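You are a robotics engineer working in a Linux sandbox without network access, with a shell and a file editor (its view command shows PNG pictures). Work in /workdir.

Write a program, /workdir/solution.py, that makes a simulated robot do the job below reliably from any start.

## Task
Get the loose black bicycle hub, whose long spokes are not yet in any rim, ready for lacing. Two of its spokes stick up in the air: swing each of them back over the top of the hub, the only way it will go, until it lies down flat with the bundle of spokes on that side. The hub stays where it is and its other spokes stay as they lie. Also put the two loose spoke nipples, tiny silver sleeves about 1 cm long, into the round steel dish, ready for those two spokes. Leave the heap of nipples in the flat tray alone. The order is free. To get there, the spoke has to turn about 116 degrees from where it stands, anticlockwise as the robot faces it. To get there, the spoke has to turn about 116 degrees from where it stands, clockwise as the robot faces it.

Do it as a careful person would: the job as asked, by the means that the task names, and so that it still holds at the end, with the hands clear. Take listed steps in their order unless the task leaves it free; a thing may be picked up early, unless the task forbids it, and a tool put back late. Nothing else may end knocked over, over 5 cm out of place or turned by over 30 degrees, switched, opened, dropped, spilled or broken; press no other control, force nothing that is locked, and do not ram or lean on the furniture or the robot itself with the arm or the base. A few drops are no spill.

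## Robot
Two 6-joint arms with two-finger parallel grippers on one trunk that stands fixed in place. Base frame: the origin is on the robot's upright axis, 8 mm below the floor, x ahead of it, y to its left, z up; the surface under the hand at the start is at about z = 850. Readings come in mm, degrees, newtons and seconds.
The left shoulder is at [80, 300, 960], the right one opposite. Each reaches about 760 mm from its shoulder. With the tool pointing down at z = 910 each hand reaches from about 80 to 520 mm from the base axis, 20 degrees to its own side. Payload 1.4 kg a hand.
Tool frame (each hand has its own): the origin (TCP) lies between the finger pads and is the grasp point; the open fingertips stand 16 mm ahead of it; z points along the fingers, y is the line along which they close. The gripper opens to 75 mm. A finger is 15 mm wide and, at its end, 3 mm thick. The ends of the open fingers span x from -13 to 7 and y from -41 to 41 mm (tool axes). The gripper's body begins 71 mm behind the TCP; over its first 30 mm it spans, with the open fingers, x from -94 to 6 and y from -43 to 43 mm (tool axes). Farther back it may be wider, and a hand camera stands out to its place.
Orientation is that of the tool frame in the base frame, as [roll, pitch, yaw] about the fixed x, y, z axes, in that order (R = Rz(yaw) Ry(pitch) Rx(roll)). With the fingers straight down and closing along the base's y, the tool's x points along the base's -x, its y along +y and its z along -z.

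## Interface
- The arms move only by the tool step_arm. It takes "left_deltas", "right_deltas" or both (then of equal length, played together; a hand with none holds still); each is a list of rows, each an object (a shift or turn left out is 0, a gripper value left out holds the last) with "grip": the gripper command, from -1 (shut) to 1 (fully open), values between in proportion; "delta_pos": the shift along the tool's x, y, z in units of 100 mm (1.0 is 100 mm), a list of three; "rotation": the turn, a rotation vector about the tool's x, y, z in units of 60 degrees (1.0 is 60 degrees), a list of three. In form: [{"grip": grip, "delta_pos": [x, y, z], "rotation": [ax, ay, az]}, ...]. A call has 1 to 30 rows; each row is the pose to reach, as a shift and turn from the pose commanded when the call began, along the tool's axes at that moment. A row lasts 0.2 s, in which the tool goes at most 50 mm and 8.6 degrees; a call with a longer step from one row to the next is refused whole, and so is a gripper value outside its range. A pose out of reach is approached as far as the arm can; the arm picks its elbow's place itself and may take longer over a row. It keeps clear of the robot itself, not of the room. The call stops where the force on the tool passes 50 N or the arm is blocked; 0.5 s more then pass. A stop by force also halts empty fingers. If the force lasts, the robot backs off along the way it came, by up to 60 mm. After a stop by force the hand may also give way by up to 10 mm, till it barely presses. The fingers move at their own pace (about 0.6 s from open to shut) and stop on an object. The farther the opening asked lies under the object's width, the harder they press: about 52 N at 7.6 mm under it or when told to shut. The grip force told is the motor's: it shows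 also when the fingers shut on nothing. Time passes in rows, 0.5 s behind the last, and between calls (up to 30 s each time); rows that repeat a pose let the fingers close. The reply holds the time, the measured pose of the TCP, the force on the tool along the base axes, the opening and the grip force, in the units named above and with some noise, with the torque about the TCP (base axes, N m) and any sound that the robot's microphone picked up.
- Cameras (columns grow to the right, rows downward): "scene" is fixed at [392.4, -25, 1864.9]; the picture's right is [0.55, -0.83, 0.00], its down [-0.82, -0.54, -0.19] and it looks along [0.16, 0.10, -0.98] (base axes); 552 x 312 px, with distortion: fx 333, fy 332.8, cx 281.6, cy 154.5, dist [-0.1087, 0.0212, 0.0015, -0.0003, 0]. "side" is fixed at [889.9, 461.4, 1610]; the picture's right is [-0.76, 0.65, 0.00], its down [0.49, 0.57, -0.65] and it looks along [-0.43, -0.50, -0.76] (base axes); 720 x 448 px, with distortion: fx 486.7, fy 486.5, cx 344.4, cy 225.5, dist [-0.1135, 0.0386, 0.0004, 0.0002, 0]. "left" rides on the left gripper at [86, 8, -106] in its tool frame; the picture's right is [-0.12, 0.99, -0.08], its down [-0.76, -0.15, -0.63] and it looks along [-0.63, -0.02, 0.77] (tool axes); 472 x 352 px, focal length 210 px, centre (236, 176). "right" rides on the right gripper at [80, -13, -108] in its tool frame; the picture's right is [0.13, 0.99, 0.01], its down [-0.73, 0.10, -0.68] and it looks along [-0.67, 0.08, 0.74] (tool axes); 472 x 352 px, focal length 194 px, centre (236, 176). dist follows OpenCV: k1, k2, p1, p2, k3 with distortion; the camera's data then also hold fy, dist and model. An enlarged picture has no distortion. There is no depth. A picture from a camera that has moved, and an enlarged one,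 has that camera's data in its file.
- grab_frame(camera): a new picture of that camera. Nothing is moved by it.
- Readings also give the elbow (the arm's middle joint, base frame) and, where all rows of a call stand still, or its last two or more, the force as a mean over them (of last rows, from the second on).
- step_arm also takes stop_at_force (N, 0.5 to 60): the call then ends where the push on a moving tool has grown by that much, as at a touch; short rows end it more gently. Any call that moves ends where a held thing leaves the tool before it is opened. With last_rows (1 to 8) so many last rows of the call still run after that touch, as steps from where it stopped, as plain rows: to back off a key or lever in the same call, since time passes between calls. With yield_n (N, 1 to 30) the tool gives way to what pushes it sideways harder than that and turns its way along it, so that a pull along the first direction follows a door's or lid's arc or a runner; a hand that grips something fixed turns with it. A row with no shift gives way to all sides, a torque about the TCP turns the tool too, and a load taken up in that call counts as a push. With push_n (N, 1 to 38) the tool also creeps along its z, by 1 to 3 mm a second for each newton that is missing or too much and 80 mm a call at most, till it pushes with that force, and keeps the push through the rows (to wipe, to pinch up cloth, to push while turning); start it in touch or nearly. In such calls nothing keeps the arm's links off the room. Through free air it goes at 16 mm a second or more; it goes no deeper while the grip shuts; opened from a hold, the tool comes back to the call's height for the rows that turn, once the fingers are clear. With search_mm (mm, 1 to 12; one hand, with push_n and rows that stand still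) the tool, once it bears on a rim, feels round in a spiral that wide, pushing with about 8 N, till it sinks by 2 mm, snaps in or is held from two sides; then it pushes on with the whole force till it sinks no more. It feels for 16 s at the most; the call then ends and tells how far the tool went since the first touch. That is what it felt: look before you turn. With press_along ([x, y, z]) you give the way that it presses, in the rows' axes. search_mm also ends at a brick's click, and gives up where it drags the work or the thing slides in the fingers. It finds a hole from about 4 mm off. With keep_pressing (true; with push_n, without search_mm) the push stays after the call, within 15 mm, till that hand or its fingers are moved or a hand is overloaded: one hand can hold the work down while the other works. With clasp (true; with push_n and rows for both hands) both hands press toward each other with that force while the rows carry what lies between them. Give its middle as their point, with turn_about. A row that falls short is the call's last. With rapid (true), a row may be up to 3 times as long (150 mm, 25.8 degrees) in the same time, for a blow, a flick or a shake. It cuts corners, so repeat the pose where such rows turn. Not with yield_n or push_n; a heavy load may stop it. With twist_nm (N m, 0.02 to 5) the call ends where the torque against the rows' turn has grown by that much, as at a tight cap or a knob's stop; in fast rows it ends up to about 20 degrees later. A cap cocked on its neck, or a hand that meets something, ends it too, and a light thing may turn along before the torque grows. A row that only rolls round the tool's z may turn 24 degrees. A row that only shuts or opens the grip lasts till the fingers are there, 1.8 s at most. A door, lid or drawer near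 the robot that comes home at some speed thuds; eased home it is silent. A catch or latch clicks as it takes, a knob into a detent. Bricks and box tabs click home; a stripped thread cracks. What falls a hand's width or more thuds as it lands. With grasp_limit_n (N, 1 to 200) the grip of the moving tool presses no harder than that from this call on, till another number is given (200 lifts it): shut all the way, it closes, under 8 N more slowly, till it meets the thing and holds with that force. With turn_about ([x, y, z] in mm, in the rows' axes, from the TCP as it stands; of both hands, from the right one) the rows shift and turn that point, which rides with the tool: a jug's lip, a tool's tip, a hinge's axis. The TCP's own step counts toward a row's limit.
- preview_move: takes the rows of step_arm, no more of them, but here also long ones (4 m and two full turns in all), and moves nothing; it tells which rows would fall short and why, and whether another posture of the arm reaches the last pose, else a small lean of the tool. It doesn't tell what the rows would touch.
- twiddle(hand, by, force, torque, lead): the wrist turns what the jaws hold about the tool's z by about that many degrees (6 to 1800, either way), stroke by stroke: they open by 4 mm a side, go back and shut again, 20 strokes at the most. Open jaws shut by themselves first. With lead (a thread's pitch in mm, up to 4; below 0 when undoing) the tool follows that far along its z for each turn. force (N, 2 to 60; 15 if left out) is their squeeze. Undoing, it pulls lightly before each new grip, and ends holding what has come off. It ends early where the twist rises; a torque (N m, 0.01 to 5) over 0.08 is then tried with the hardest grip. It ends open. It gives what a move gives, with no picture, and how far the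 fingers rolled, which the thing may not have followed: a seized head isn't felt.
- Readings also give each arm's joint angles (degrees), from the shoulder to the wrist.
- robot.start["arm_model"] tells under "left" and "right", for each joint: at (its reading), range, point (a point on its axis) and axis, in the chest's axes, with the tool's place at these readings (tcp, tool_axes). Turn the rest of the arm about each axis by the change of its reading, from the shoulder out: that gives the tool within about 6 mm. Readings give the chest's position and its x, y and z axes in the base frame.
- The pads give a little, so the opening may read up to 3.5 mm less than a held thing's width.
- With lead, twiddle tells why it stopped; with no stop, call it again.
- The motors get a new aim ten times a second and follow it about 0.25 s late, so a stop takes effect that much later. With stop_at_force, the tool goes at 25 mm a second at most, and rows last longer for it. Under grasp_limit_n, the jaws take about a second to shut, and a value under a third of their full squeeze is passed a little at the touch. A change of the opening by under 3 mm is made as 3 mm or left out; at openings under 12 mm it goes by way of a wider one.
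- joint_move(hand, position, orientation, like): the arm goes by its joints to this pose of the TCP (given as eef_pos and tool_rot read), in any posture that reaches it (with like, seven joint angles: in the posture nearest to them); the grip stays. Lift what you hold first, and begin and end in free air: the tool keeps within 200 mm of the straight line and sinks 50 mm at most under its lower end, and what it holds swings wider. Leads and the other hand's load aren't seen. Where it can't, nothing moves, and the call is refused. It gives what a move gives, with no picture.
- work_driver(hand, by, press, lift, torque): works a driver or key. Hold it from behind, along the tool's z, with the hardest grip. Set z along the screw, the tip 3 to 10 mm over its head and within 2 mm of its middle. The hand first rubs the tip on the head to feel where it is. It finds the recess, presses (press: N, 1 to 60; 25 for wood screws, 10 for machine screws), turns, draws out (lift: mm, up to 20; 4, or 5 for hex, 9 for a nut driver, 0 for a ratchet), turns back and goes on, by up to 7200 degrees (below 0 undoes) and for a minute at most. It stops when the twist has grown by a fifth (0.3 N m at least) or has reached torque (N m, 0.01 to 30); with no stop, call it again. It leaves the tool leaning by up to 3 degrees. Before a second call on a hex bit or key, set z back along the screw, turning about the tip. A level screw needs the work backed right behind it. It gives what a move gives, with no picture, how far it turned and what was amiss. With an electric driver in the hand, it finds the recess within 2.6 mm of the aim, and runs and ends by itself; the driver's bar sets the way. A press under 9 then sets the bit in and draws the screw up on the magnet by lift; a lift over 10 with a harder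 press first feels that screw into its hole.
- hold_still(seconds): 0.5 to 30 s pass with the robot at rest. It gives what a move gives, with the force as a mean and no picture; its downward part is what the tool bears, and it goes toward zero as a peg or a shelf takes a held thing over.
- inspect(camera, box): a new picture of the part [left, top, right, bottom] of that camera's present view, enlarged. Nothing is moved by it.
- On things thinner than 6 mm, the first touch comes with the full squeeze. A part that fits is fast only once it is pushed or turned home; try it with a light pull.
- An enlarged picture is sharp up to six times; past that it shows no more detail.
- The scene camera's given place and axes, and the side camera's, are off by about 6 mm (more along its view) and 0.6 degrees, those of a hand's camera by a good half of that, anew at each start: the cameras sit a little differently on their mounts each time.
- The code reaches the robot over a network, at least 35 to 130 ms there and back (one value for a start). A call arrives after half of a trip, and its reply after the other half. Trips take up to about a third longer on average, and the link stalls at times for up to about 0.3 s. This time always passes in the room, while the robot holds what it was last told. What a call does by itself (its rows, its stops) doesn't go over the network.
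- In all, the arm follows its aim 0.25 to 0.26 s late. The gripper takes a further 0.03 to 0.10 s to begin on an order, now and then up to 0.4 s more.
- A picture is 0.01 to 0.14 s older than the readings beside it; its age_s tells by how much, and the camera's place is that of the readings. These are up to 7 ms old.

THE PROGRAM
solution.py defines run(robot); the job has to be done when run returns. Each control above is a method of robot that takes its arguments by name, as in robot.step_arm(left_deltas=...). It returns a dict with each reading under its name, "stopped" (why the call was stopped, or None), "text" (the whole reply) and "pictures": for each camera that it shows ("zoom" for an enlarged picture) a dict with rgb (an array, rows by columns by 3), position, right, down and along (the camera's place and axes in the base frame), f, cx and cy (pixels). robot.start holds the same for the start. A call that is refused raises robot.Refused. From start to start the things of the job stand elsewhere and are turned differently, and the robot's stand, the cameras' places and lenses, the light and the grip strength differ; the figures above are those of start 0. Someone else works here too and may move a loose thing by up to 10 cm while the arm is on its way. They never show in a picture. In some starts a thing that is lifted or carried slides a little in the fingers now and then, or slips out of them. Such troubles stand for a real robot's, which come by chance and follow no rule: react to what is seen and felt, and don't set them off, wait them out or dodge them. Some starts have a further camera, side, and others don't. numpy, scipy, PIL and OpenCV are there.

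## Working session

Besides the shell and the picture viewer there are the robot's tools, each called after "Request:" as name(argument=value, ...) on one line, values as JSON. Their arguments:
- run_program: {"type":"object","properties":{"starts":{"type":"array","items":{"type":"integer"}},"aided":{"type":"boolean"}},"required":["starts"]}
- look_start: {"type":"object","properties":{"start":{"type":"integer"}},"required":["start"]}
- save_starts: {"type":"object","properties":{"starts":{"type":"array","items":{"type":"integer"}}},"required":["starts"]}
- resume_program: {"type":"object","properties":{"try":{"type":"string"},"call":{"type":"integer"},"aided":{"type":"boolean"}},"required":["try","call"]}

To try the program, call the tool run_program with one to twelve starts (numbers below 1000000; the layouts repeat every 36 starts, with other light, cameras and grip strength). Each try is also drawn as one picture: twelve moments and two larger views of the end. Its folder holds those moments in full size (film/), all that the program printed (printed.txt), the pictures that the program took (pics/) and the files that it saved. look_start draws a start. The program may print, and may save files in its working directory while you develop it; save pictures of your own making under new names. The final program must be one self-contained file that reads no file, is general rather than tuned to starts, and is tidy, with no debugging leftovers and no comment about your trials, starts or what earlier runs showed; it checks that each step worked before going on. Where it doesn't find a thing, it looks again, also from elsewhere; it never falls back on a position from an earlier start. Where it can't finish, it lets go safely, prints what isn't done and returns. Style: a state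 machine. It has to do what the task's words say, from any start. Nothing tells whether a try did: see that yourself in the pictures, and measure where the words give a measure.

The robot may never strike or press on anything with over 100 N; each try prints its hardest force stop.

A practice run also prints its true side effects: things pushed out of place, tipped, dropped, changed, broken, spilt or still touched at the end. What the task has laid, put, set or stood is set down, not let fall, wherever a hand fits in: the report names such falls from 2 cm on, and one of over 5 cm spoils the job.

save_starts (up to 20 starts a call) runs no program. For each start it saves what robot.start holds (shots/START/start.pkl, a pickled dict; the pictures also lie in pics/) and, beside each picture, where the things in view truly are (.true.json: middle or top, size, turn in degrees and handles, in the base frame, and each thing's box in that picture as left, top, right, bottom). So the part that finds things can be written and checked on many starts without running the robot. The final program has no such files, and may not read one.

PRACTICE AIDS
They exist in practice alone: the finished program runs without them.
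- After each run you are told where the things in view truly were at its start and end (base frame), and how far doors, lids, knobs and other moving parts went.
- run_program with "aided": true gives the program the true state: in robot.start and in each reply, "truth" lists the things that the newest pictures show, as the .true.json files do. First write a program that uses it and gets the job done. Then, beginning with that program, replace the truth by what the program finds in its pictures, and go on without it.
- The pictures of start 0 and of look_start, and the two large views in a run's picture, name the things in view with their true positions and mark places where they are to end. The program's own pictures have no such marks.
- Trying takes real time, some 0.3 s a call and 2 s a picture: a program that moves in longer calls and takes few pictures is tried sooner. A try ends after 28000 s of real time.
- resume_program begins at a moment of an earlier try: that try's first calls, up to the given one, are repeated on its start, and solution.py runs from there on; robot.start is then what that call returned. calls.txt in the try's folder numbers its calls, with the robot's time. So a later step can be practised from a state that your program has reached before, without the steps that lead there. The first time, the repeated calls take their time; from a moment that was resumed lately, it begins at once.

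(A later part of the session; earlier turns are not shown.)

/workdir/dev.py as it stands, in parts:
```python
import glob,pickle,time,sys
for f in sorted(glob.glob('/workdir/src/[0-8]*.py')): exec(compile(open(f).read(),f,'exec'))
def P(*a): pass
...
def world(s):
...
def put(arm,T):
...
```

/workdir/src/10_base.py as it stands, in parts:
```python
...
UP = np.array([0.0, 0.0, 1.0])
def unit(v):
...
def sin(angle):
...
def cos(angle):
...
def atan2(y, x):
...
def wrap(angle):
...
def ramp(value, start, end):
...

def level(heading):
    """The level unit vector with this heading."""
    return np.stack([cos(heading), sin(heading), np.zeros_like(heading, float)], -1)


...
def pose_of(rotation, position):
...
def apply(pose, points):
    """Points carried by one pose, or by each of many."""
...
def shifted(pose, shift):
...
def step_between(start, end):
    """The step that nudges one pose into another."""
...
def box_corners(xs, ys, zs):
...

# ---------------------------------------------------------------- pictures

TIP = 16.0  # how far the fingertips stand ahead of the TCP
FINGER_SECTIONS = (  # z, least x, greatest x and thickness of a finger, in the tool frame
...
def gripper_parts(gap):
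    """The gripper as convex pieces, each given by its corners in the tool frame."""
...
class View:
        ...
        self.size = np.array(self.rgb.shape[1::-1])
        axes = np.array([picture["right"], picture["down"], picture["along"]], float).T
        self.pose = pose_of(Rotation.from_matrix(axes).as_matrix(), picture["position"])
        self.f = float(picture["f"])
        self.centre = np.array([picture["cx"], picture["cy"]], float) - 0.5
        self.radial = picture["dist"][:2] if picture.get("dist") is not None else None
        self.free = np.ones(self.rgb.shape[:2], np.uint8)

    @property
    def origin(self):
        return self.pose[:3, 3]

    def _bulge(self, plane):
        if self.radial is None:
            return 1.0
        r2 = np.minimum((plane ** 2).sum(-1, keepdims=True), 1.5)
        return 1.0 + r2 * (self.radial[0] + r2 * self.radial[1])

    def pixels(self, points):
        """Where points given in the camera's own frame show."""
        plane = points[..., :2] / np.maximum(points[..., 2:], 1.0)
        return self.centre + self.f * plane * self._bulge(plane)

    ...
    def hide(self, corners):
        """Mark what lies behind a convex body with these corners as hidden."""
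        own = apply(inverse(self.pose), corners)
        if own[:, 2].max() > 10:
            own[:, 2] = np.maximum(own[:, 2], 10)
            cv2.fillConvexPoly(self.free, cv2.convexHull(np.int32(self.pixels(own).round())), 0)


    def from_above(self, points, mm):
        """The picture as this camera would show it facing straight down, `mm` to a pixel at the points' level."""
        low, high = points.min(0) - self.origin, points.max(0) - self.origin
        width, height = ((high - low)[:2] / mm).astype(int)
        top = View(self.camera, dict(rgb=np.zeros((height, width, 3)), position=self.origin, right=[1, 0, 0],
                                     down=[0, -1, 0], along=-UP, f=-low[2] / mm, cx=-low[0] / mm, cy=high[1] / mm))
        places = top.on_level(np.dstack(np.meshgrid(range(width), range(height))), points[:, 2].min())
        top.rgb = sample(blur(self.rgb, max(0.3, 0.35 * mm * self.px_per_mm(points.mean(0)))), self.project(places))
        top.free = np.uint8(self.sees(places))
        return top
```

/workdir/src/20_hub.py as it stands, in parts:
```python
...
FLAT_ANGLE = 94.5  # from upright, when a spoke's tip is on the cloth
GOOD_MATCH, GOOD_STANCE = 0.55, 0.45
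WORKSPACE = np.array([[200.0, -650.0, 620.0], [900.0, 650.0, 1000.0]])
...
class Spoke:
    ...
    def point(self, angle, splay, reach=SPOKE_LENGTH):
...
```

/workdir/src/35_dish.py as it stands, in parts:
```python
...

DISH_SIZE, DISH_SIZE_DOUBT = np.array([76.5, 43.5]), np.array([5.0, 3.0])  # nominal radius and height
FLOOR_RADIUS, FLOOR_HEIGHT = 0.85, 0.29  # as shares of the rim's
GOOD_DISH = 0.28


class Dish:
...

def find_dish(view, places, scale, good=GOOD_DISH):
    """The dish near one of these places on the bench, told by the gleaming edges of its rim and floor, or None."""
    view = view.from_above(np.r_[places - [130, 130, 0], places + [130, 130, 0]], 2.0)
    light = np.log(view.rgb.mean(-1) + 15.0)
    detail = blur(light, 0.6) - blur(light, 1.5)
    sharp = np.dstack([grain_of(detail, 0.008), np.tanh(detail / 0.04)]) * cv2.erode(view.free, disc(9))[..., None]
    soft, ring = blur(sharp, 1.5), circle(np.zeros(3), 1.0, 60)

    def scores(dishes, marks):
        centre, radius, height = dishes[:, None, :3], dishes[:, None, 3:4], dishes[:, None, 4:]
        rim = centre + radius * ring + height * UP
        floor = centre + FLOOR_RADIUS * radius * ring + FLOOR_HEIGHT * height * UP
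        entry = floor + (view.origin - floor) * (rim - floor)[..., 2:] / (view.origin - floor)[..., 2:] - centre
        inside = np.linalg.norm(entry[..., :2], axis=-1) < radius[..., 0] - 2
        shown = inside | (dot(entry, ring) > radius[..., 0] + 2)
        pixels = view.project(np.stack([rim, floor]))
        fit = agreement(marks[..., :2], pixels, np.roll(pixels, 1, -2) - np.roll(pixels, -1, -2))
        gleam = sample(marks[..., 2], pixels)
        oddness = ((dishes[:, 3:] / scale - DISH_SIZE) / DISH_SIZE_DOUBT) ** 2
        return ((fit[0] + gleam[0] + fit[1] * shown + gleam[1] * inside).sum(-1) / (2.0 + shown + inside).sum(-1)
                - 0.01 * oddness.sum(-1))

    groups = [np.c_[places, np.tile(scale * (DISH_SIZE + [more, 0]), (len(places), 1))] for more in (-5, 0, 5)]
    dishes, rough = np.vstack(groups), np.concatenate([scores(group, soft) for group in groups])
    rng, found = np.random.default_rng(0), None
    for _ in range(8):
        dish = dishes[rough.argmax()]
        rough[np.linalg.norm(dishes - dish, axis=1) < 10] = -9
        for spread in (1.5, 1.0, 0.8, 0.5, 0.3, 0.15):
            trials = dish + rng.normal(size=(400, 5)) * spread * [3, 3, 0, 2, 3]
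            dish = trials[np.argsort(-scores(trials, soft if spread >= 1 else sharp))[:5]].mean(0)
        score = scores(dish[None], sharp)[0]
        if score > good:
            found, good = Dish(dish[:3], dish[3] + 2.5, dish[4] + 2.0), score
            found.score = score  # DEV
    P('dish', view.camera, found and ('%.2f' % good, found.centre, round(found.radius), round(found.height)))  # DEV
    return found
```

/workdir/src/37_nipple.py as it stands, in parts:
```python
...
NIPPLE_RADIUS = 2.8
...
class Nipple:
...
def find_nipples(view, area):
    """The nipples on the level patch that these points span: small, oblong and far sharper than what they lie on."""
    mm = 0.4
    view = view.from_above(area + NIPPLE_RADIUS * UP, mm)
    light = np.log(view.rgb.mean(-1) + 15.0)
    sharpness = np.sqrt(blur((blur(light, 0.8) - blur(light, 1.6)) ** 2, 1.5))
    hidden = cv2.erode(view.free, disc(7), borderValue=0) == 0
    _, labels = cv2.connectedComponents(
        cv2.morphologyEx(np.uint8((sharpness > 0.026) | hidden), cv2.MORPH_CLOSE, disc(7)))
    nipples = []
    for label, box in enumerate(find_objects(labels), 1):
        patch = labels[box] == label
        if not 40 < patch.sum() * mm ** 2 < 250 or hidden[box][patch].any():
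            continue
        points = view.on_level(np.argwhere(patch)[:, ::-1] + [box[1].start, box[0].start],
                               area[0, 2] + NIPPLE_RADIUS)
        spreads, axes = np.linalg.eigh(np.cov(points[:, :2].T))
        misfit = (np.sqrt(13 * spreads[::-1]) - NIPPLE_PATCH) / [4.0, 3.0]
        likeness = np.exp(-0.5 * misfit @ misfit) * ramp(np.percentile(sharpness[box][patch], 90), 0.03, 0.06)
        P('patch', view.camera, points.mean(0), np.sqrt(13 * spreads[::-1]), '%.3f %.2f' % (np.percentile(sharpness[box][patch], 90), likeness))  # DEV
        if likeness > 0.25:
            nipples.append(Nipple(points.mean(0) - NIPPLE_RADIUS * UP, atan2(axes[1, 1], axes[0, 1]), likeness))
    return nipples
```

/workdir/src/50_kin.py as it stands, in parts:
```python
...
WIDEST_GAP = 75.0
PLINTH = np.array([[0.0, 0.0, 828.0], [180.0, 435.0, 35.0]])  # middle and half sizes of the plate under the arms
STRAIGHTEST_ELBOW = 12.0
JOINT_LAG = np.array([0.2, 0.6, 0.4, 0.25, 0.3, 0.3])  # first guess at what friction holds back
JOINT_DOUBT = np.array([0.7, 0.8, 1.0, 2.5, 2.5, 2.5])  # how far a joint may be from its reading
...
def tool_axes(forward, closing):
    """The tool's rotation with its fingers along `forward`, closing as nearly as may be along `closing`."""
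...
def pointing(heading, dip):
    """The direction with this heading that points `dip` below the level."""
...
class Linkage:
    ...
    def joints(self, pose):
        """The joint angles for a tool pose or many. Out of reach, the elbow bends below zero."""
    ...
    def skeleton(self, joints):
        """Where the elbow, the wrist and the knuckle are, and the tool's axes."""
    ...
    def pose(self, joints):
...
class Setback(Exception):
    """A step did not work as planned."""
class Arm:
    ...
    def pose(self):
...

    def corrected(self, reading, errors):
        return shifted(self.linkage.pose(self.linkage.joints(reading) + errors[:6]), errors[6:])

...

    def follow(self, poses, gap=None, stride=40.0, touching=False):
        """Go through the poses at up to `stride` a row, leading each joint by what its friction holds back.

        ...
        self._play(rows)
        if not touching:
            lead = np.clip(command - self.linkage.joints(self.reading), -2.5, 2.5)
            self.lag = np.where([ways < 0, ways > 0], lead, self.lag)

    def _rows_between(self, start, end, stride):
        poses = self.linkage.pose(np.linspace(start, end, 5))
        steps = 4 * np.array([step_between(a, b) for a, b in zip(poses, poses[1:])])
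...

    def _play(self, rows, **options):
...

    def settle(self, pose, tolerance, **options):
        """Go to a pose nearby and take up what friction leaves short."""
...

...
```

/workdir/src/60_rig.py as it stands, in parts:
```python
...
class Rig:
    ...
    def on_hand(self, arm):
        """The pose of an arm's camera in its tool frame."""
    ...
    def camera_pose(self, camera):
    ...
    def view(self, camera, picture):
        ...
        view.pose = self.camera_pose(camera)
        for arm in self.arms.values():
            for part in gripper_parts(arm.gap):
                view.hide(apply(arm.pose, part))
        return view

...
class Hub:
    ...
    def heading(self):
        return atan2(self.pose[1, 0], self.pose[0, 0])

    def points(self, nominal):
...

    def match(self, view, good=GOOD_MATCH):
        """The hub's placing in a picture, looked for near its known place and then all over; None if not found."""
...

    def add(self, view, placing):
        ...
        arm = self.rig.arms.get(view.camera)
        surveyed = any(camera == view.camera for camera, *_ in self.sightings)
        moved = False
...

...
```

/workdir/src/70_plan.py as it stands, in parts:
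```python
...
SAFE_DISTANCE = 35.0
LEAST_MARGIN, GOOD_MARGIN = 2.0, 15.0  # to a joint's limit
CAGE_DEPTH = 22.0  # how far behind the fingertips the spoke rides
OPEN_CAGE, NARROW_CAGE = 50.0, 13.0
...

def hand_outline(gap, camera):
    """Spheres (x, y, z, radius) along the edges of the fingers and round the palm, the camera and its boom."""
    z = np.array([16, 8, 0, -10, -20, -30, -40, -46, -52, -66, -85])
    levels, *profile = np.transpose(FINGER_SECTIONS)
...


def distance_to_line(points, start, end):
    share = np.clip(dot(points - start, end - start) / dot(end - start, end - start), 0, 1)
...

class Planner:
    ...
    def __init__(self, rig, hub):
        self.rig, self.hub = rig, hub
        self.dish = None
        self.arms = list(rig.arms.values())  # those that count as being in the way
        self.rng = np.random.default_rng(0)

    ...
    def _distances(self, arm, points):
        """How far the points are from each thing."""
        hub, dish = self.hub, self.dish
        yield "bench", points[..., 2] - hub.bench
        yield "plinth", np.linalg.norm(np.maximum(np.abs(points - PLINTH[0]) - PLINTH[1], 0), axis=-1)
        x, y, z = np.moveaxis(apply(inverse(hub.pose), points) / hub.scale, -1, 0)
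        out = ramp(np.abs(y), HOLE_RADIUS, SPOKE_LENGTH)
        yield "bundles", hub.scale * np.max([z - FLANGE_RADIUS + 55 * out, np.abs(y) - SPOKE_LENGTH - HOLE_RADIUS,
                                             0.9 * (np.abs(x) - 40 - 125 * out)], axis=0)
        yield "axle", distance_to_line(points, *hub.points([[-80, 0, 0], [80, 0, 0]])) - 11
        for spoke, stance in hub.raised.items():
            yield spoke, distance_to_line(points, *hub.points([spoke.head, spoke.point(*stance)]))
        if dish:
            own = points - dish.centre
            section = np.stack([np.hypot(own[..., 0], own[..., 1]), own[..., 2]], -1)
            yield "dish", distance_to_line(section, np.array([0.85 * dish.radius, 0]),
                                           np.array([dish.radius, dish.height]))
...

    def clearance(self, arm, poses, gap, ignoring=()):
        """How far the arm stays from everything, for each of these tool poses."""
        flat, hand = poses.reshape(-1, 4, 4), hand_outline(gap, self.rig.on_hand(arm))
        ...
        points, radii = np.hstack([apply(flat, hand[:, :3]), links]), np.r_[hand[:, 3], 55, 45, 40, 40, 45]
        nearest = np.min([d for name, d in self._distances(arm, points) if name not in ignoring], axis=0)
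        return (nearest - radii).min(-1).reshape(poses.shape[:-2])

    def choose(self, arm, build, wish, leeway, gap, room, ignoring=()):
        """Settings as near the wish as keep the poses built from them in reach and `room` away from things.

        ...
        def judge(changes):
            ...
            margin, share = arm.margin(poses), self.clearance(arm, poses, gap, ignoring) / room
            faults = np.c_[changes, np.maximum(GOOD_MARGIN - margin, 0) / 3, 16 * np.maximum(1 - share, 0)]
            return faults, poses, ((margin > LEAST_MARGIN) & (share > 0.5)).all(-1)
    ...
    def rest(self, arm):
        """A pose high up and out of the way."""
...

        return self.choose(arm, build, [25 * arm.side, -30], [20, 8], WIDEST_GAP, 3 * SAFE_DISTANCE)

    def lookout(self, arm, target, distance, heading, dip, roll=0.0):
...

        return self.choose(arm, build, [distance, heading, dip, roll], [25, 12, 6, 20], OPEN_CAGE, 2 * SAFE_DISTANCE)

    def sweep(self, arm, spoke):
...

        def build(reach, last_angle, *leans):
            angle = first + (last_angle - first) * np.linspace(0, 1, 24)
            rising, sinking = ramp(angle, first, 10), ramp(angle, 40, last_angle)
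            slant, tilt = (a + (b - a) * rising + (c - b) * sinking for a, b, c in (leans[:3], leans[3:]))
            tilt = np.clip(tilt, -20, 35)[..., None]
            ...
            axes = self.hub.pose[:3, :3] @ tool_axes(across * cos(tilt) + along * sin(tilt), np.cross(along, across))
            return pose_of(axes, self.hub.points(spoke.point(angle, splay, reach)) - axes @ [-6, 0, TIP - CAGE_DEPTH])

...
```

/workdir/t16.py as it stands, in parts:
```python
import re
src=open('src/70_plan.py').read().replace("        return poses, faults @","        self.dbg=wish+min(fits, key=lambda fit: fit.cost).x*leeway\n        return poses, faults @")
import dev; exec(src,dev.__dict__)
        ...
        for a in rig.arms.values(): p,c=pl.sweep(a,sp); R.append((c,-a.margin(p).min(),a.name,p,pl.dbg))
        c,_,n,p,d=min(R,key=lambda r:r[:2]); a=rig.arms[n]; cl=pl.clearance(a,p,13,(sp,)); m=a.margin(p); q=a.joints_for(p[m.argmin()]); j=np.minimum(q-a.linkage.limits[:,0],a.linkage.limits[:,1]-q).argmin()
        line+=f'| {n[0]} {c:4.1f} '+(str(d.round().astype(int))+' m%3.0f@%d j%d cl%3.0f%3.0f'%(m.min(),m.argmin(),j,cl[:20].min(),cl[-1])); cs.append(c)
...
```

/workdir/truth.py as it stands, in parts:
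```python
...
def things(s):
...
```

```bash
cd /workdir && sed -i 's/GOOD_MATCH, GOOD_STANCE = 0.55, 0.45/GOOD_MATCH, GOOD_STANCE = 0.55, 0.4/' src/20_hub.py && python3 - <<'E'
def edit(p,*pairs):
    p='/workdir/src/'+p; s=open(p).read()
    for a,b in pairs:
        if isinstance(a,tuple):
            i=s.index(a[0]); j=s.index(a[1],i) if a[1] else len(s); s=s[:i]+b+s[j:]
        else:
            assert s.count(a)==1,(p,a,s.count(a)); s=s.replace(a,b)
    open(p,'w').write(s)
import inspect
open('/workdir/ed.py','w').write('''def edit(p,*pairs):
    p='/workdir/src/'+p; s=open(p).read()
    for a,b in pairs:
        if isinstance(a,tuple):
            i=s.index(a[0]); j=s.index(a[1],i) if a[1] else len(s); s=s[:i]+b+s[j:]
        else:
            assert s.count(a)==1,(p,a,s.count(a)); s=s.replace(a,b)
    open(p,'w').write(s)
''')
edit('10_base.py',(('        if own[:, 2].max() > 10:','\n    def from_above'),'''        ahead, behind = own[own[:, 2] > 10], own[own[:, 2] <= 10]
        if len(ahead):
            spans = behind[:, None] - ahead
            pixels = self.pixels(np.vstack([ahead, *(ahead + spans * (10 - ahead[:, 2:]) / spans[..., 2:])]))
            cv2.fillConvexPoly(self.free, cv2.convexHull(np.int32(pixels.round())), 0)
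'''),
('''def level(heading)''','''def heading_of(vector):
    return atan2(vector[1], vector[0])


def level(heading)'''),
('''

# ---------------------------------------------------------------- pictures''','''

def grid_round(centre, radius, spacing):
    """The points of a level grid within a circle, the nearest to its centre first."""
    steps = spacing * np.arange(-(radius // spacing), radius // spacing + 1)
    offsets = box_corners(steps, steps, (0,))
    distances = np.linalg.norm(offsets, axis=1)
    return centre + offsets[np.argsort(distances)[:np.sum(distances <= radius)]]


# ---------------------------------------------------------------- pictures'''))
edit('35_dish.py',
(('def find_dish','    view = view.from_above'),'''def find_dish(view, places, size, doubt, good):
    """The dish near one of these places on the bench, told by the gleaming edges of its rim and floor, or None."""
'''),
("DISH_SIZE, DISH_SIZE_DOUBT = np.array([76.5, 43.5])","DISH_SIZE, DISH_DOUBT = np.array([76.5, 43.5])"),
("GOOD_DISH = 0.28\n","RIM_BEAD = 2.5\nGOOD_DISH, GOOD_KNOWN_DISH = 0.29, 0.2\n"),
("((dishes[:, 3:] / scale - DISH_SIZE) / DISH_SIZE_DOUBT)","((dishes[:, 3:] - size) / doubt)"),
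("np.tile(scale * (DISH_SIZE + [more, 0]), (len(places), 1))] for more in (-5, 0, 5)]","np.tile(size + doubt * [more, 0], (len(places), 1))] for more in (-1, 0, 1)]"),
("spread * [3, 3, 0, 2, 3]","spread * [3, 3, 0, *(0.6 * doubt)]"),
("Dish(dish[:3], dish[3] + 2.5, dish[4] + 2.0)","Dish(dish[:3], *dish[3:])"))
edit('37_nipple.py',("atan2(axes[1, 1], axes[0, 1])","heading_of(axes[:, 1])"),
("        P('patch', view.camera,","        if likeness > 0.1: P('patch', view.camera,"))
edit('50_kin.py',
("stride=40.0, touching=False):","stride=40.0):"),
(("        if not touching:","\n    def _rows_between"),'''        lead = np.clip(command - self.linkage.joints(self.reading), -2.5, 2.5)
        self.lag = np.where([ways < 0, ways > 0], lead, self.lag)
'''),
('''    def corrected(self''','''    @property
    def lowest(self):
        """The height of the lowest corner of the fingertips."""
        return apply(self.pose, box_corners((-5, 5), (-self.gap / 2 - 2, self.gap / 2 + 2), (TIP,)))[:, 2].min()

    def corrected(self'''),
(("    def settle",None),'''    def settle(self, pose, tolerance):
        """Go gently to a pose nearby and take up what friction leaves short."""
        for _ in range(5):
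            self.follow(pose, stride=GENTLE)
            if np.linalg.norm(self.pose[:3, 3] - pose[:3, 3]) < tolerance:
                break

    def slide(self, shift):
        """Go gently straight by a shift, or as far that way as the joints allow."""
        poses = shifted(self.pose, np.linspace(0, shift, 2 + int(np.linalg.norm(shift) / GENTLE))[1:])
        poses = poses[np.cumprod(self.margin(poses) > 0) > 0]
        if len(poses):
            self.follow(poses, stride=GENTLE)

    def touch_down(self, pose, doubt):
        """Sink toward a pose whose height is in doubt, in small steps, until the fingertips rest on something."""
        self.settle(shifted(pose, (doubt + 10) * UP), 1.5)
        self.follow(shifted(pose, doubt * UP), stride=GENTLE / 2)
        for height in np.arange(doubt - 2, -doubt - 10, -2):
            goal, lag = shifted(pose, height * UP), self.lag
            self.follow(goal)
            short = self.pose[2, 3] - goal[2, 3]
            P('  step', height, step_between(goal, self.pose)[3:], self.rig.readings[self.name + '_ft_force'][2])  # DEV
            if short > 1.0:
                self.lag = lag
            if short > 4.5:
                return
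        raise Setback(f"the {self.name} hand felt nothing under it")

    def grip(self, gap, **options):
        self._play([(self.command, gap)] * 6, **options)
'''),
("STRAIGHTEST_ELBOW = 12.0\n","GENTLE = 14.0  # the length of a row in close work\nSTRAIGHTEST_ELBOW = 12.0\n"))
edit('60_rig.py',
(("        for arm in self.arms.values():\n            for part","        return view"),'''        cube = box_corners(*[(-1, 1)] * 3)
        view.hide(PLINTH[0] + PLINTH[1] * cube)
        for arm in self.arms.values():
            for part in gripper_parts(arm.gap):
                view.hide(apply(arm.pose, part))
            if arm.name != camera:
                for link in itertools.pairwise([arm.linkage.foot, *arm.chain, self.camera_pose(arm.name)[:3, 3]]):
                    view.hide(np.vstack([end + 35 * cube for end in link]))
'''),
("        return atan2(self.pose[1, 0], self.pose[0, 0])","        return heading_of(self.pose[:, 0])"),
("    def match(self",'''    def times_seen_by(self, camera):
        return sum(camera == sighting[0] for sighting in self.sightings)

    def match(self'''),
("any(camera == view.camera for camera, *_ in self.sightings)","self.times_seen_by(view.camera) > 0"))
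edit('50_kin.py',('''    @property
    def lowest''','''    @property
    def chain(self):
        """Where the elbow, the wrist, the knuckle and the palm are."""
        return [*self.linkage.skeleton(self.linkage.joints(self.pose))[0], apply(self.pose, [0, 0, -70])]

    @property
    def lowest'''))
edit('70_plan.py',
(("CAGE_DEPTH =","\n\ndef hand_outline"),'''CLUTTER_HEIGHT = 50.0  # what lies about on the bench may be moved at any time, so routes stay above it
CAGE_DEPTH, LEAST_CAGE_DEPTH = 22.0, 13.0  # how far behind the fingertips the spoke rides
OPEN_CAGE, NARROW_CAGE = 56.0, 13.0
LAYING_REACH = 235.0
PINCH_GAP = 24.0
RIM_CLEARANCE = 18.0
'''),
("        self.dish = None\n","        self.dish = None\n        self.stored = []  # where the nipples in the dish lie, from its centre\n"),
(('        yield "bench"','        x, y, z ='),'''        yield "plinth", np.linalg.norm(np.maximum(np.abs(points - PLINTH[0]) - PLINTH[1], 0), axis=-1)
        for other in self.arms:
            if other is not arm:
                for link, radius in zip(itertools.pairwise(other.chain), (55, 80, 110)):
                    yield "arm", distance_to_line(points, *link) - radius
        if hub.pose is None:
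            yield "unknown", points[..., 2] - WORKSPACE[1, 2]
            return
        yield "bench", points[..., 2] - hub.bench
        yield "clutter", points[..., 2] - hub.bench - CLUTTER_HEIGHT
'''),
(('            yield "dish"','\n    def clearance'),'''            wall = np.array([[FLOOR_RADIUS * dish.radius, 0], [dish.radius, dish.height]])
            yield "dish", distance_to_line(section, *wall) - RIM_BEAD
            for place in self.stored:
                yield "nipple", np.linalg.norm(own - place, axis=-1) - 7

    def _nearest(self, arm, points, ignoring):
        return np.min([distance for name, distance in self._distances(arm, points) if name not in ignoring], axis=0)
'''),
(('        nearest = np.min','\n    def choose'),'''        return (self._nearest(arm, points, ignoring) - radii).min(-1).reshape(poses.shape[:-2])
'''),
(('    def choose','            faults ='),'''    def choose(self, arm, build, wish, leeway, room):
        """Settings as near the wish as keep the poses built from them in reach and clear of things.

        `room` tells what share of the wanted clearance poses have. Returns the poses and what speaks
        against them, which is infinite if they are not safe.
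        """
        def judge(changes):
            poses = build(*(wish + changes * leeway).T[..., None])
            margin, share = arm.margin(poses), room(poses)
'''),
("[20, 8], WIDEST_GAP, 3 * SAFE_DISTANCE)","[20, 8],\n                           lambda poses: self.clearance(arm, poses, WIDEST_GAP) / (3 * SAFE_DISTANCE))"),
("[25, 12, 6, 20], OPEN_CAGE, 2 * SAFE_DISTANCE)","[25, 12, 6, 20],\n                           lambda poses: self.clearance(arm, poses, OPEN_CAGE) / (2 * SAFE_DISTANCE))"),
('''        def build(reach, last_angle, *leans):
            angle = first + (last_angle - first) * np.linspace(0, 1, 24)
            rising, sinking = ramp(angle, first, 10), ramp(angle, 40, last_angle)
''','''        def build(reach, depth, first_angle, last_angle, *leans):
            first_angle = np.clip(first_angle, first - 3.5, first + 3.5)
            angle = first_angle + (last_angle - first_angle) * np.linspace(0, 1, 24)
            rising, sinking = ramp(angle, first_angle, 12), ramp(angle, 40, last_angle)
            depth = np.clip(depth + CAGE_DEPTH * rising, LEAST_CAGE_DEPTH, CAGE_DEPTH)[..., None]
'''),
(("            return pose_of(axes, self.hub.points(spoke",None),'''            caged = self.hub.points(spoke.point(angle, splay, reach))
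            return pose_of(axes, caged + 6 * axes[..., 0] + (depth - TIP) * axes[..., 2])

        def room(poses):
            return self.clearance(arm, poses, NARROW_CAGE, (spoke, "clutter")) / np.r_[[20] * 22, 15, 10]

        return self.choose(arm, build, [220, CAGE_DEPTH, first, 87, 5, 0, 32, 0, 0, 8],
                           [40, 2.5, 1.5, 2, 9, 8, 6, 15, 15, 15], room)

    def _descent(self, axes, place):
        """Poses from above the dish's rim straight down to where a nipple at this place is between the fingertips."""
        toward_lower_corner = np.clip(-6 * axes[..., 2:, 0], -2.5, 2.5) * axes[..., 0]
        position = place + toward_lower_corner + NIPPLE_RADIUS * UP - (TIP - NIPPLE_RADIUS) * axes[..., 2]
        rise = self.dish.centre[2] + self.dish.height + RIM_CLEARANCE - place[..., 2:]
        return pose_of(axes, position + np.linspace(1, 0, 4)[:, None] * rise * UP)

    def pinch(self, arm, nipple):
        """The descent to a nipple, closing along it or else across it, with the camera's view of it clear at first."""
        def build(heading, tilt, lean):
            return self._descent(downward(heading, tilt, lean), nipple.position)

        def room(poses):
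            camera = apply(poses[:, 0], [self.rig.on_hand(arm)[:3, 3]])
            sight = nipple.position + (camera - nipple.position) * np.linspace(0.1, 0.6, 15)[:, None]
            return np.c_[self.clearance(arm, poses, PINCH_GAP, LOW_WORK) / 12,
                         self._nearest(arm, sight, LOW_WORK).min(-1) / 10]

        plans = []
        for turned, reluctance in PINCHES:
            heading = nipple.heading + turned
            poses, cost = self.choose(arm, build, [heading, 0, 0], [4, 8, 2], room)
            plans.append((poses, cost + reluctance + (wrap(heading - heading_of(arm.pose[:, 1])) / 120) ** 2))
        return min(plans, key=lambda plan: plan[1])

    def deposit(self, arm):
        """The descent to a free spot on the dish's floor, on the side that the hand comes from."""
        dish = self.dish

        def build(x, y, heading, tilt, lean):
            offset = np.stack([x, y, 0 * x], -1)
            offset /= np.maximum(1, np.linalg.norm(offset, axis=-1, keepdims=True) / (0.55 * dish.radius))
            return self._descent(downward(heading, tilt, lean), dish.floor + offset)

        spot = 0.3 * dish.radius * unit((arm.pose[:3, 3] - dish.centre)[:2])
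        return self.choose(arm, build, [*spot, heading_of(arm.pose[:, 1]), 0, 0], [8, 8, 25, 8, 3],
                           lambda poses: self.clearance(arm, poses, PINCH_GAP, LOW_WORK) / 16)
'''),
("RIM_CLEARANCE = 18.0\n",'''PINCHES = ((0, 0), (180, 0), (90, 4), (-90, 4))  # how the fingers may close to a nipple's axis, and at what cost
RIM_CLEARANCE = 18.0
LOW_WORK = ("bench", "clutter")  # what a hand that works down on the bench need not keep clear of
'''),
("def distance_to_line",'''def downward(heading, tilt, lean):
    """The axes of a tool that points down and closes along a heading, tilted forward and leaning sideways."""
    tilt, lean = np.clip(tilt, -22, 30), np.clip(lean, -15, 15)[..., None]
    return tool_axes(pointing(heading - 90, 90 - tilt) * cos(lean) + level(heading) * sin(lean), level(heading))


def distance_to_line'''))
E
python3 t16.py 8; cat > t26.py <<'E'
from dev import *
def desc(a,p,pl):
    R=p[-1][:3,:3]; return '%s h%4.0f t%3.0f l%3.0f m%3.0f cl%3.0f'%(a.name[0],heading_of(R[:,1]),-np.degrees(np.arcsin(R[2,0])),np.degrees(np.arcsin(R[2,1])),a.margin(p).min(),pl.clearance(a,p,24,LOW_WORK).min())
for s in (eval(sys.argv[1]) if len(sys.argv)>1 else range(36)):
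    rig,hub,pl=world(s); hub.raised={}; t0=time.time(); line=f'{s:2d} '; pl.arms=[]; pl.dish.radius-=2.5; pl.dish.height-=2; cs=[]
    for xy in ([(-188.5,-106),(-178,145)] if hub.scale>.96 else [(-185,-131),(-174,121)]):
        for a in rig.arms.values(): put(a,pl.rest(a)[0][0])
        n=Nipple(hub.points([*xy,-33.2]),hub.heading+90,1)
        (p,c),a=min(((pl.pinch(a,n),a) for a in rig.arms.values()),key=lambda r:r[0][1]); put(a,p[0])
        q,c2=pl.deposit(a); o=apply(q[-1],[0,0,16])-pl.dish.centre
        line+='| %4.1f %s > %4.1f %s %s'%(c,desc(a,p,pl),c2,desc(a,q,pl),o[:2].round()); pl.stored.append(o); cs+=[c,c2]
    if max(cs)>1.5: print(line)
E
python3 t26.py
```

```text
 0 | r 20.9 [106  22 -31  87 -15  -8  32  16 -21   8] m 11@0 j2 cl-31-26| l 15.7 [197  18 -21  85 -17   1  35  17   5  16] m 11@0 j2 cl 19-26 3.2s
 3 | r  0.6 [202  22 -32  86   3   0  32   8   0   8] m 15@0 j2 cl 28-26| l 19.5 [188  19 -19  85 -24   0  31  17   6   9] m 11@0 j2 cl 20-26 3.3s
23 | r  0.4 [208  22 -32  86   3   0  32   6   0   8] m 15@0 j2 cl 25-27| l 12.4 [204  20 -20  85 -19   1  31  18  -8   9] m 12@0 j2 cl 20-26 3.7s
31 | r 11.0 [118  21 -32  86 -10   0  32  16   0   8] m 14@0 j2 cl-29-26| l 25.1 [193  16 -19  85 -20   0  34  16   4  12] m 10@0 j2 cl 19-27 3.4sTraceback (most recent call last):
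  File "/workdir/t26.py", line 9, in <module>
    (p,c),a=min(((pl.pinch(a,n),a) for a in rig.arms.values()),key=lambda r:r[0][1]); put(a,p[0])
            ~~~^^^^^^^^^^^^^^^^^^^^^^^^^^^^^^^^^^^^^^^^^^^^^^^^^^^^^^^^^^^^^^^^^^^^^
  File "/workdir/t26.py", line 9, in <genexpr>
    (p,c),a=min(((pl.pinch(a,n),a) for a in rig.arms.values()),key=lambda r:r[0][1]); put(a,p[0])
                  ~~~~~~~~^^^^^
  File "/workdir/src/70_plan.py", line 201, in pinch
    poses, cost = self.choose(arm, build, [heading, 0, 0], [4, 8, 2], room)
                  ~~~~~~~~~~~^^^^^^^^^^^^^^^^^^^^^^^^^^^^^^^^^^^^^^^^^^^^^^
  File "/workdir/src/70_plan.py", line 114, in choose
    for start in samples[np.argsort(np.linalg.norm(judge(samples)[0], axis=1))[:3]]]
                                                   ~~~~~^^^^^^^^^
  File "/workdir/src/70_plan.py", line 106, in judge
    return faults, poses, ((margin > LEAST_MARGIN) & (share > 0.5)).all(-1)
                           ~~~~~~~~~~~~~~~~~~~~~~~~^~~~~~~~~~~~~~~
ValueError: operands could not be broadcast together with shapes (150,4) (150,5) 
```

```bash
cd /workdir && python3 - <<'E'
from ed import edit
edit('70_plan.py',("((margin > LEAST_MARGIN) & (share > 0.5)).all(-1)","(margin > LEAST_MARGIN).all(-1) & (share > 0.5).all(-1)"))
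E
sed -i "s/13,(sp,))/13,(sp,'clutter'))/" t16.py; time python3 t26.py
```

```text
 0 | 14.9 r h   3 t-19 l  2 m 13 cl 12 > 18.7 r h  71 t 21 l  5 m 14 cl 18 [  4. -28.]|  3.6 l h  87 t 15 l -0 m 14 cl 32 >  2.1 l h  84 t 11 l -1 m 14 cl 22 [10. 22.]
 1 |  0.0 r h  87 t  0 l -0 m 25 cl 21 >  0.9 r h  89 t  5 l -1 m 32 cl 16 [  7. -12.]|  0.1 l h  87 t  0 l -0 m 24 cl 16 >  6.4 l h  42 t  4 l -0 m 35 cl 16 [-1. 23.]
 2 |  0.0 l h  92 t  0 l  0 m 23 cl 21 >  0.4 l h  96 t  3 l -0 m 55 cl 16 [  5. -15.]|  3.4 l h  90 t -6 l -0 m 35 cl 11 >  5.8 l h 133 t 12 l -1 m 48 cl 16 [20.  3.]
 3 |  2.2 r h  94 t 11 l  0 m 14 cl 28 >  2.6 r h  99 t 12 l  1 m 14 cl 23 [  7. -23.]|  2.4 l h  94 t 11 l -1 m 14 cl 12 >  2.7 l h  88 t 12 l -1 m 14 cl 23 [ 7. 23.]
 4 |  0.1 r h  96 t  0 l  0 m 24 cl 20 >  0.4 r h  99 t  3 l -0 m 29 cl 16 [ 10. -14.]|  0.0 l h  96 t  0 l  0 m 36 cl 16 >  7.4 l h  53 t  5 l -0 m 50 cl 16 [ 3. 25.]
 5 |  1.6 r h  86 t 10 l  0 m 14 cl 37 > 10.4 r h 112 t 24 l  2 m 14 cl 16 [  4. -20.]|  0.6 l h  86 t  6 l -0 m 15 cl 20 >  2.9 l h  74 t  4 l  3 m 23 cl 16 [16. 17.]
 6 |  0.0 r h  84 t  0 l -0 m 25 cl 22 >  2.5 r h  87 t 11 l  2 m 14 cl 16 [  2. -19.]|  0.1 l h  84 t  0 l -0 m 26 cl 17 >  4.8 l h 123 t 10 l -1 m 49 cl 16 [20. -1.]
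 7 |  0.0 r h  89 t  0 l -0 m 34 cl 22 >  1.1 r h 112 t  1 l -1 m 32 cl 16 [ 10. -18.]|  0.0 l h  89 t  0 l -0 m 39 cl 17 >  3.0 l h  64 t  3 l -1 m 48 cl 16 [ 6. 22.]
 8 |  0.1 r h  96 t  0 l -0 m 29 cl 20 >  0.3 r h 100 t  3 l  0 m 15 cl 16 [  2. -17.]|  0.4 l h  97 t -4 l -1 m 38 cl 12 >  3.7 l h  79 t  2 l  1 m 42 cl 14 [ 4. 20.]
 9 |  0.0 r h  86 t  0 l -0 m 40 cl 22 >  0.1 r h  89 t  1 l -0 m 30 cl 16 [ -1. -19.]|  5.2 l h 174 t -5 l  0 m 15 cl 21 >  0.6 l h 159 t  2 l  0 m 15 cl 16 [ 5. 17.]
10 |  0.0 r h  89 t  0 l  0 m 36 cl 12 >  0.3 r h  94 t  2 l -0 m 34 cl 16 [  5. -18.]|  0.0 l h  89 t  0 l  0 m 36 cl 17 >  1.6 l h  77 t  2 l  3 m 34 cl 16 [ 7. 21.]
11 |  1.9 r h  89 t 11 l  0 m 14 cl 28 >  4.9 r h  98 t 17 l  1 m 14 cl 21 [  0. -27.]|  5.3 l h-180 t -6 l -1 m 14 cl 25 >  2.4 l h 167 t  1 l -3 m 13 cl 16 [ 7. 19.]
12 |  0.0 r h  85 t  0 l  0 m 23 cl 22 >  0.7 r h  88 t  4 l -0 m 24 cl 16 [  7. -14.]|  0.1 l h  85 t  0 l  0 m 26 cl 18 >  6.0 l h  46 t  4 l -0 m 41 cl 16 [ 5. 25.]
13 |  0.1 r h  91 t  2 l -0 m 15 cl 23 >  0.6 r h  89 t  5 l  0 m 15 cl 16 [  8. -16.]|  0.0 l h  91 t  0 l -0 m 26 cl 17 >  2.5 l h  82 t 10 l  1 m 48 cl 16 [11. 22.]
14 |  7.9 r h  -1 t-12 l -0 m 14 cl 16 >  0.6 r h  14 t  1 l  0 m 15 cl 16 [  2. -17.]|  0.1 l h  84 t  2 l -0 m 15 cl 17 >  0.9 l h  87 t  7 l -1 m 15 cl 16 [ 5. 21.]
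15 |  2.5 r h  89 t  6 l  2 m 15 cl 12 >  2.6 r h  94 t 12 l  1 m 14 cl 19 [ -4. -23.]|  1.7 l h  86 t 10 l -0 m 14 cl 28 >  4.8 l h  78 t 17 l -1 m 14 cl 16 [-1. 24.]
17 |  0.0 l h 132 t  0 l -0 m 43 cl 22 >  1.1 l h 156 t -0 l -0 m 26 cl 16 [20. -8.]|  8.8 l h 123 t-10 l  1 m 40 cl 11 >  7.3 l h 121 t -3 l  2 m 28 cl 14 [-8. 19.]
18 |  0.1 r h  91 t  2 l  0 m 15 cl 14 >  2.2 r h  92 t 11 l  1 m 15 cl 18 [  2. -23.]|  0.0 l h  91 t  0 l  0 m 32 cl 15 >  0.2 l h  88 t  2 l  0 m 33 cl 16 [ 4. 18.]
19 |  1.3 r h  90 t  9 l  0 m 15 cl 36 >  1.8 r h  94 t 10 l  1 m 14 cl 16 [  9. -18.]|  0.3 l h  90 t  4 l -0 m 15 cl 20 >  2.3 l h  81 t 11 l  1 m 33 cl 16 [11. 20.]
21 |  0.0 r h  89 t  0 l -0 m 32 cl 22 >  0.4 r h  97 t  2 l -0 m 24 cl 16 [ -0. -17.]|  0.0 l h  89 t  0 l -0 m 33 cl 13 >  3.0 l h  70 t  3 l  1 m 32 cl 15 [ 5. 20.]
23 |  5.9 r h   5 t -6 l  2 m 13 cl 29 >  2.0 r h  15 t  4 l  3 m 13 cl 16 [ 12. -19.]|  1.3 l h  97 t  9 l -0 m 14 cl 25 >  3.2 l h  88 t 13 l -1 m 14 cl 21 [ 4. 24.]
24 |  0.9 r h  86 t  7 l  0 m 14 cl 34 >  2.6 r h  92 t 12 l  1 m 14 cl 22 [  4. -24.]|  2.1 l h  86 t 10 l -1 m 14 cl 12 >  1.3 l h  84 t  9 l -1 m 14 cl 19 [12. 20.]
25 |  0.0 r h  91 t  0 l  0 m 26 cl 21 >  0.3 r h  90 t  4 l  0 m 15 cl 16 [  4. -19.]|  4.3 l h-179 t  0 l  0 m 16 cl 17 >  0.6 l h 168 t  3 l -0 m 15 cl 16 [ 6. 17.]
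27 |  8.3 r h   2 t-10 l -0 m 14 cl 22 >  0.7 r h  20 t  1 l -0 m 15 cl 16 [  3. -19.]|  0.1 l h  86 t  0 l  0 m 33 cl 17 >  0.1 l h  84 t  1 l  0 m 28 cl 16 [ 6. 20.]
28 |  1.1 r h  86 t  8 l  0 m 14 cl 35 >  1.7 r h  90 t  9 l  1 m 14 cl 20 [ 10. -22.]|  1.4 l h  86 t  9 l -0 m 14 cl 26 >  0.4 l h  86 t  3 l  1 m 15 cl 16 [19. 16.]
29 |  0.0 r h  85 t  0 l  0 m 21 cl 25 >  1.2 r h  87 t  7 l  2 m 14 cl 19 [  5. -24.]| 37.6 l h  97 t -8 l -5 m  5 cl 13 >  0.8 l h 103 t  3 l  0 m 27 cl 16 [27.  2.]
31 |  5.4 r h  88 t 18 l  1 m 14 cl 25 >  4.2 r h  95 t 15 l  1 m 14 cl 25 [ 10. -23.]|  3.3 l h  88 t 14 l -0 m 15 cl 31 >  0.8 l h  87 t  7 l -0 m 14 cl 19 [15. 20.]
32 |  0.4 r h  87 t  5 l  0 m 15 cl 30 >  4.3 r h  97 t 14 l  2 m 14 cl 24 [  7. -26.]|  0.2 l h  87 t  2 l -0 m 15 cl 21 >  0.1 l h  87 t  1 l  0 m 24 cl 16 [23.  9.]
34 |  9.2 r h-175 t 16 l  1 m 26 cl 12 >  1.4 r h-177 t  8 l -1 m 14 cl 30 [  4. -24.]|  0.0 l h  94 t  0 l  0 m 24 cl 18 >  0.1 l h  93 t  2 l  0 m 22 cl 16 [ 2. 22.]
real	0m57.065s
user	0m55.091s
sys	0m1.530s
```

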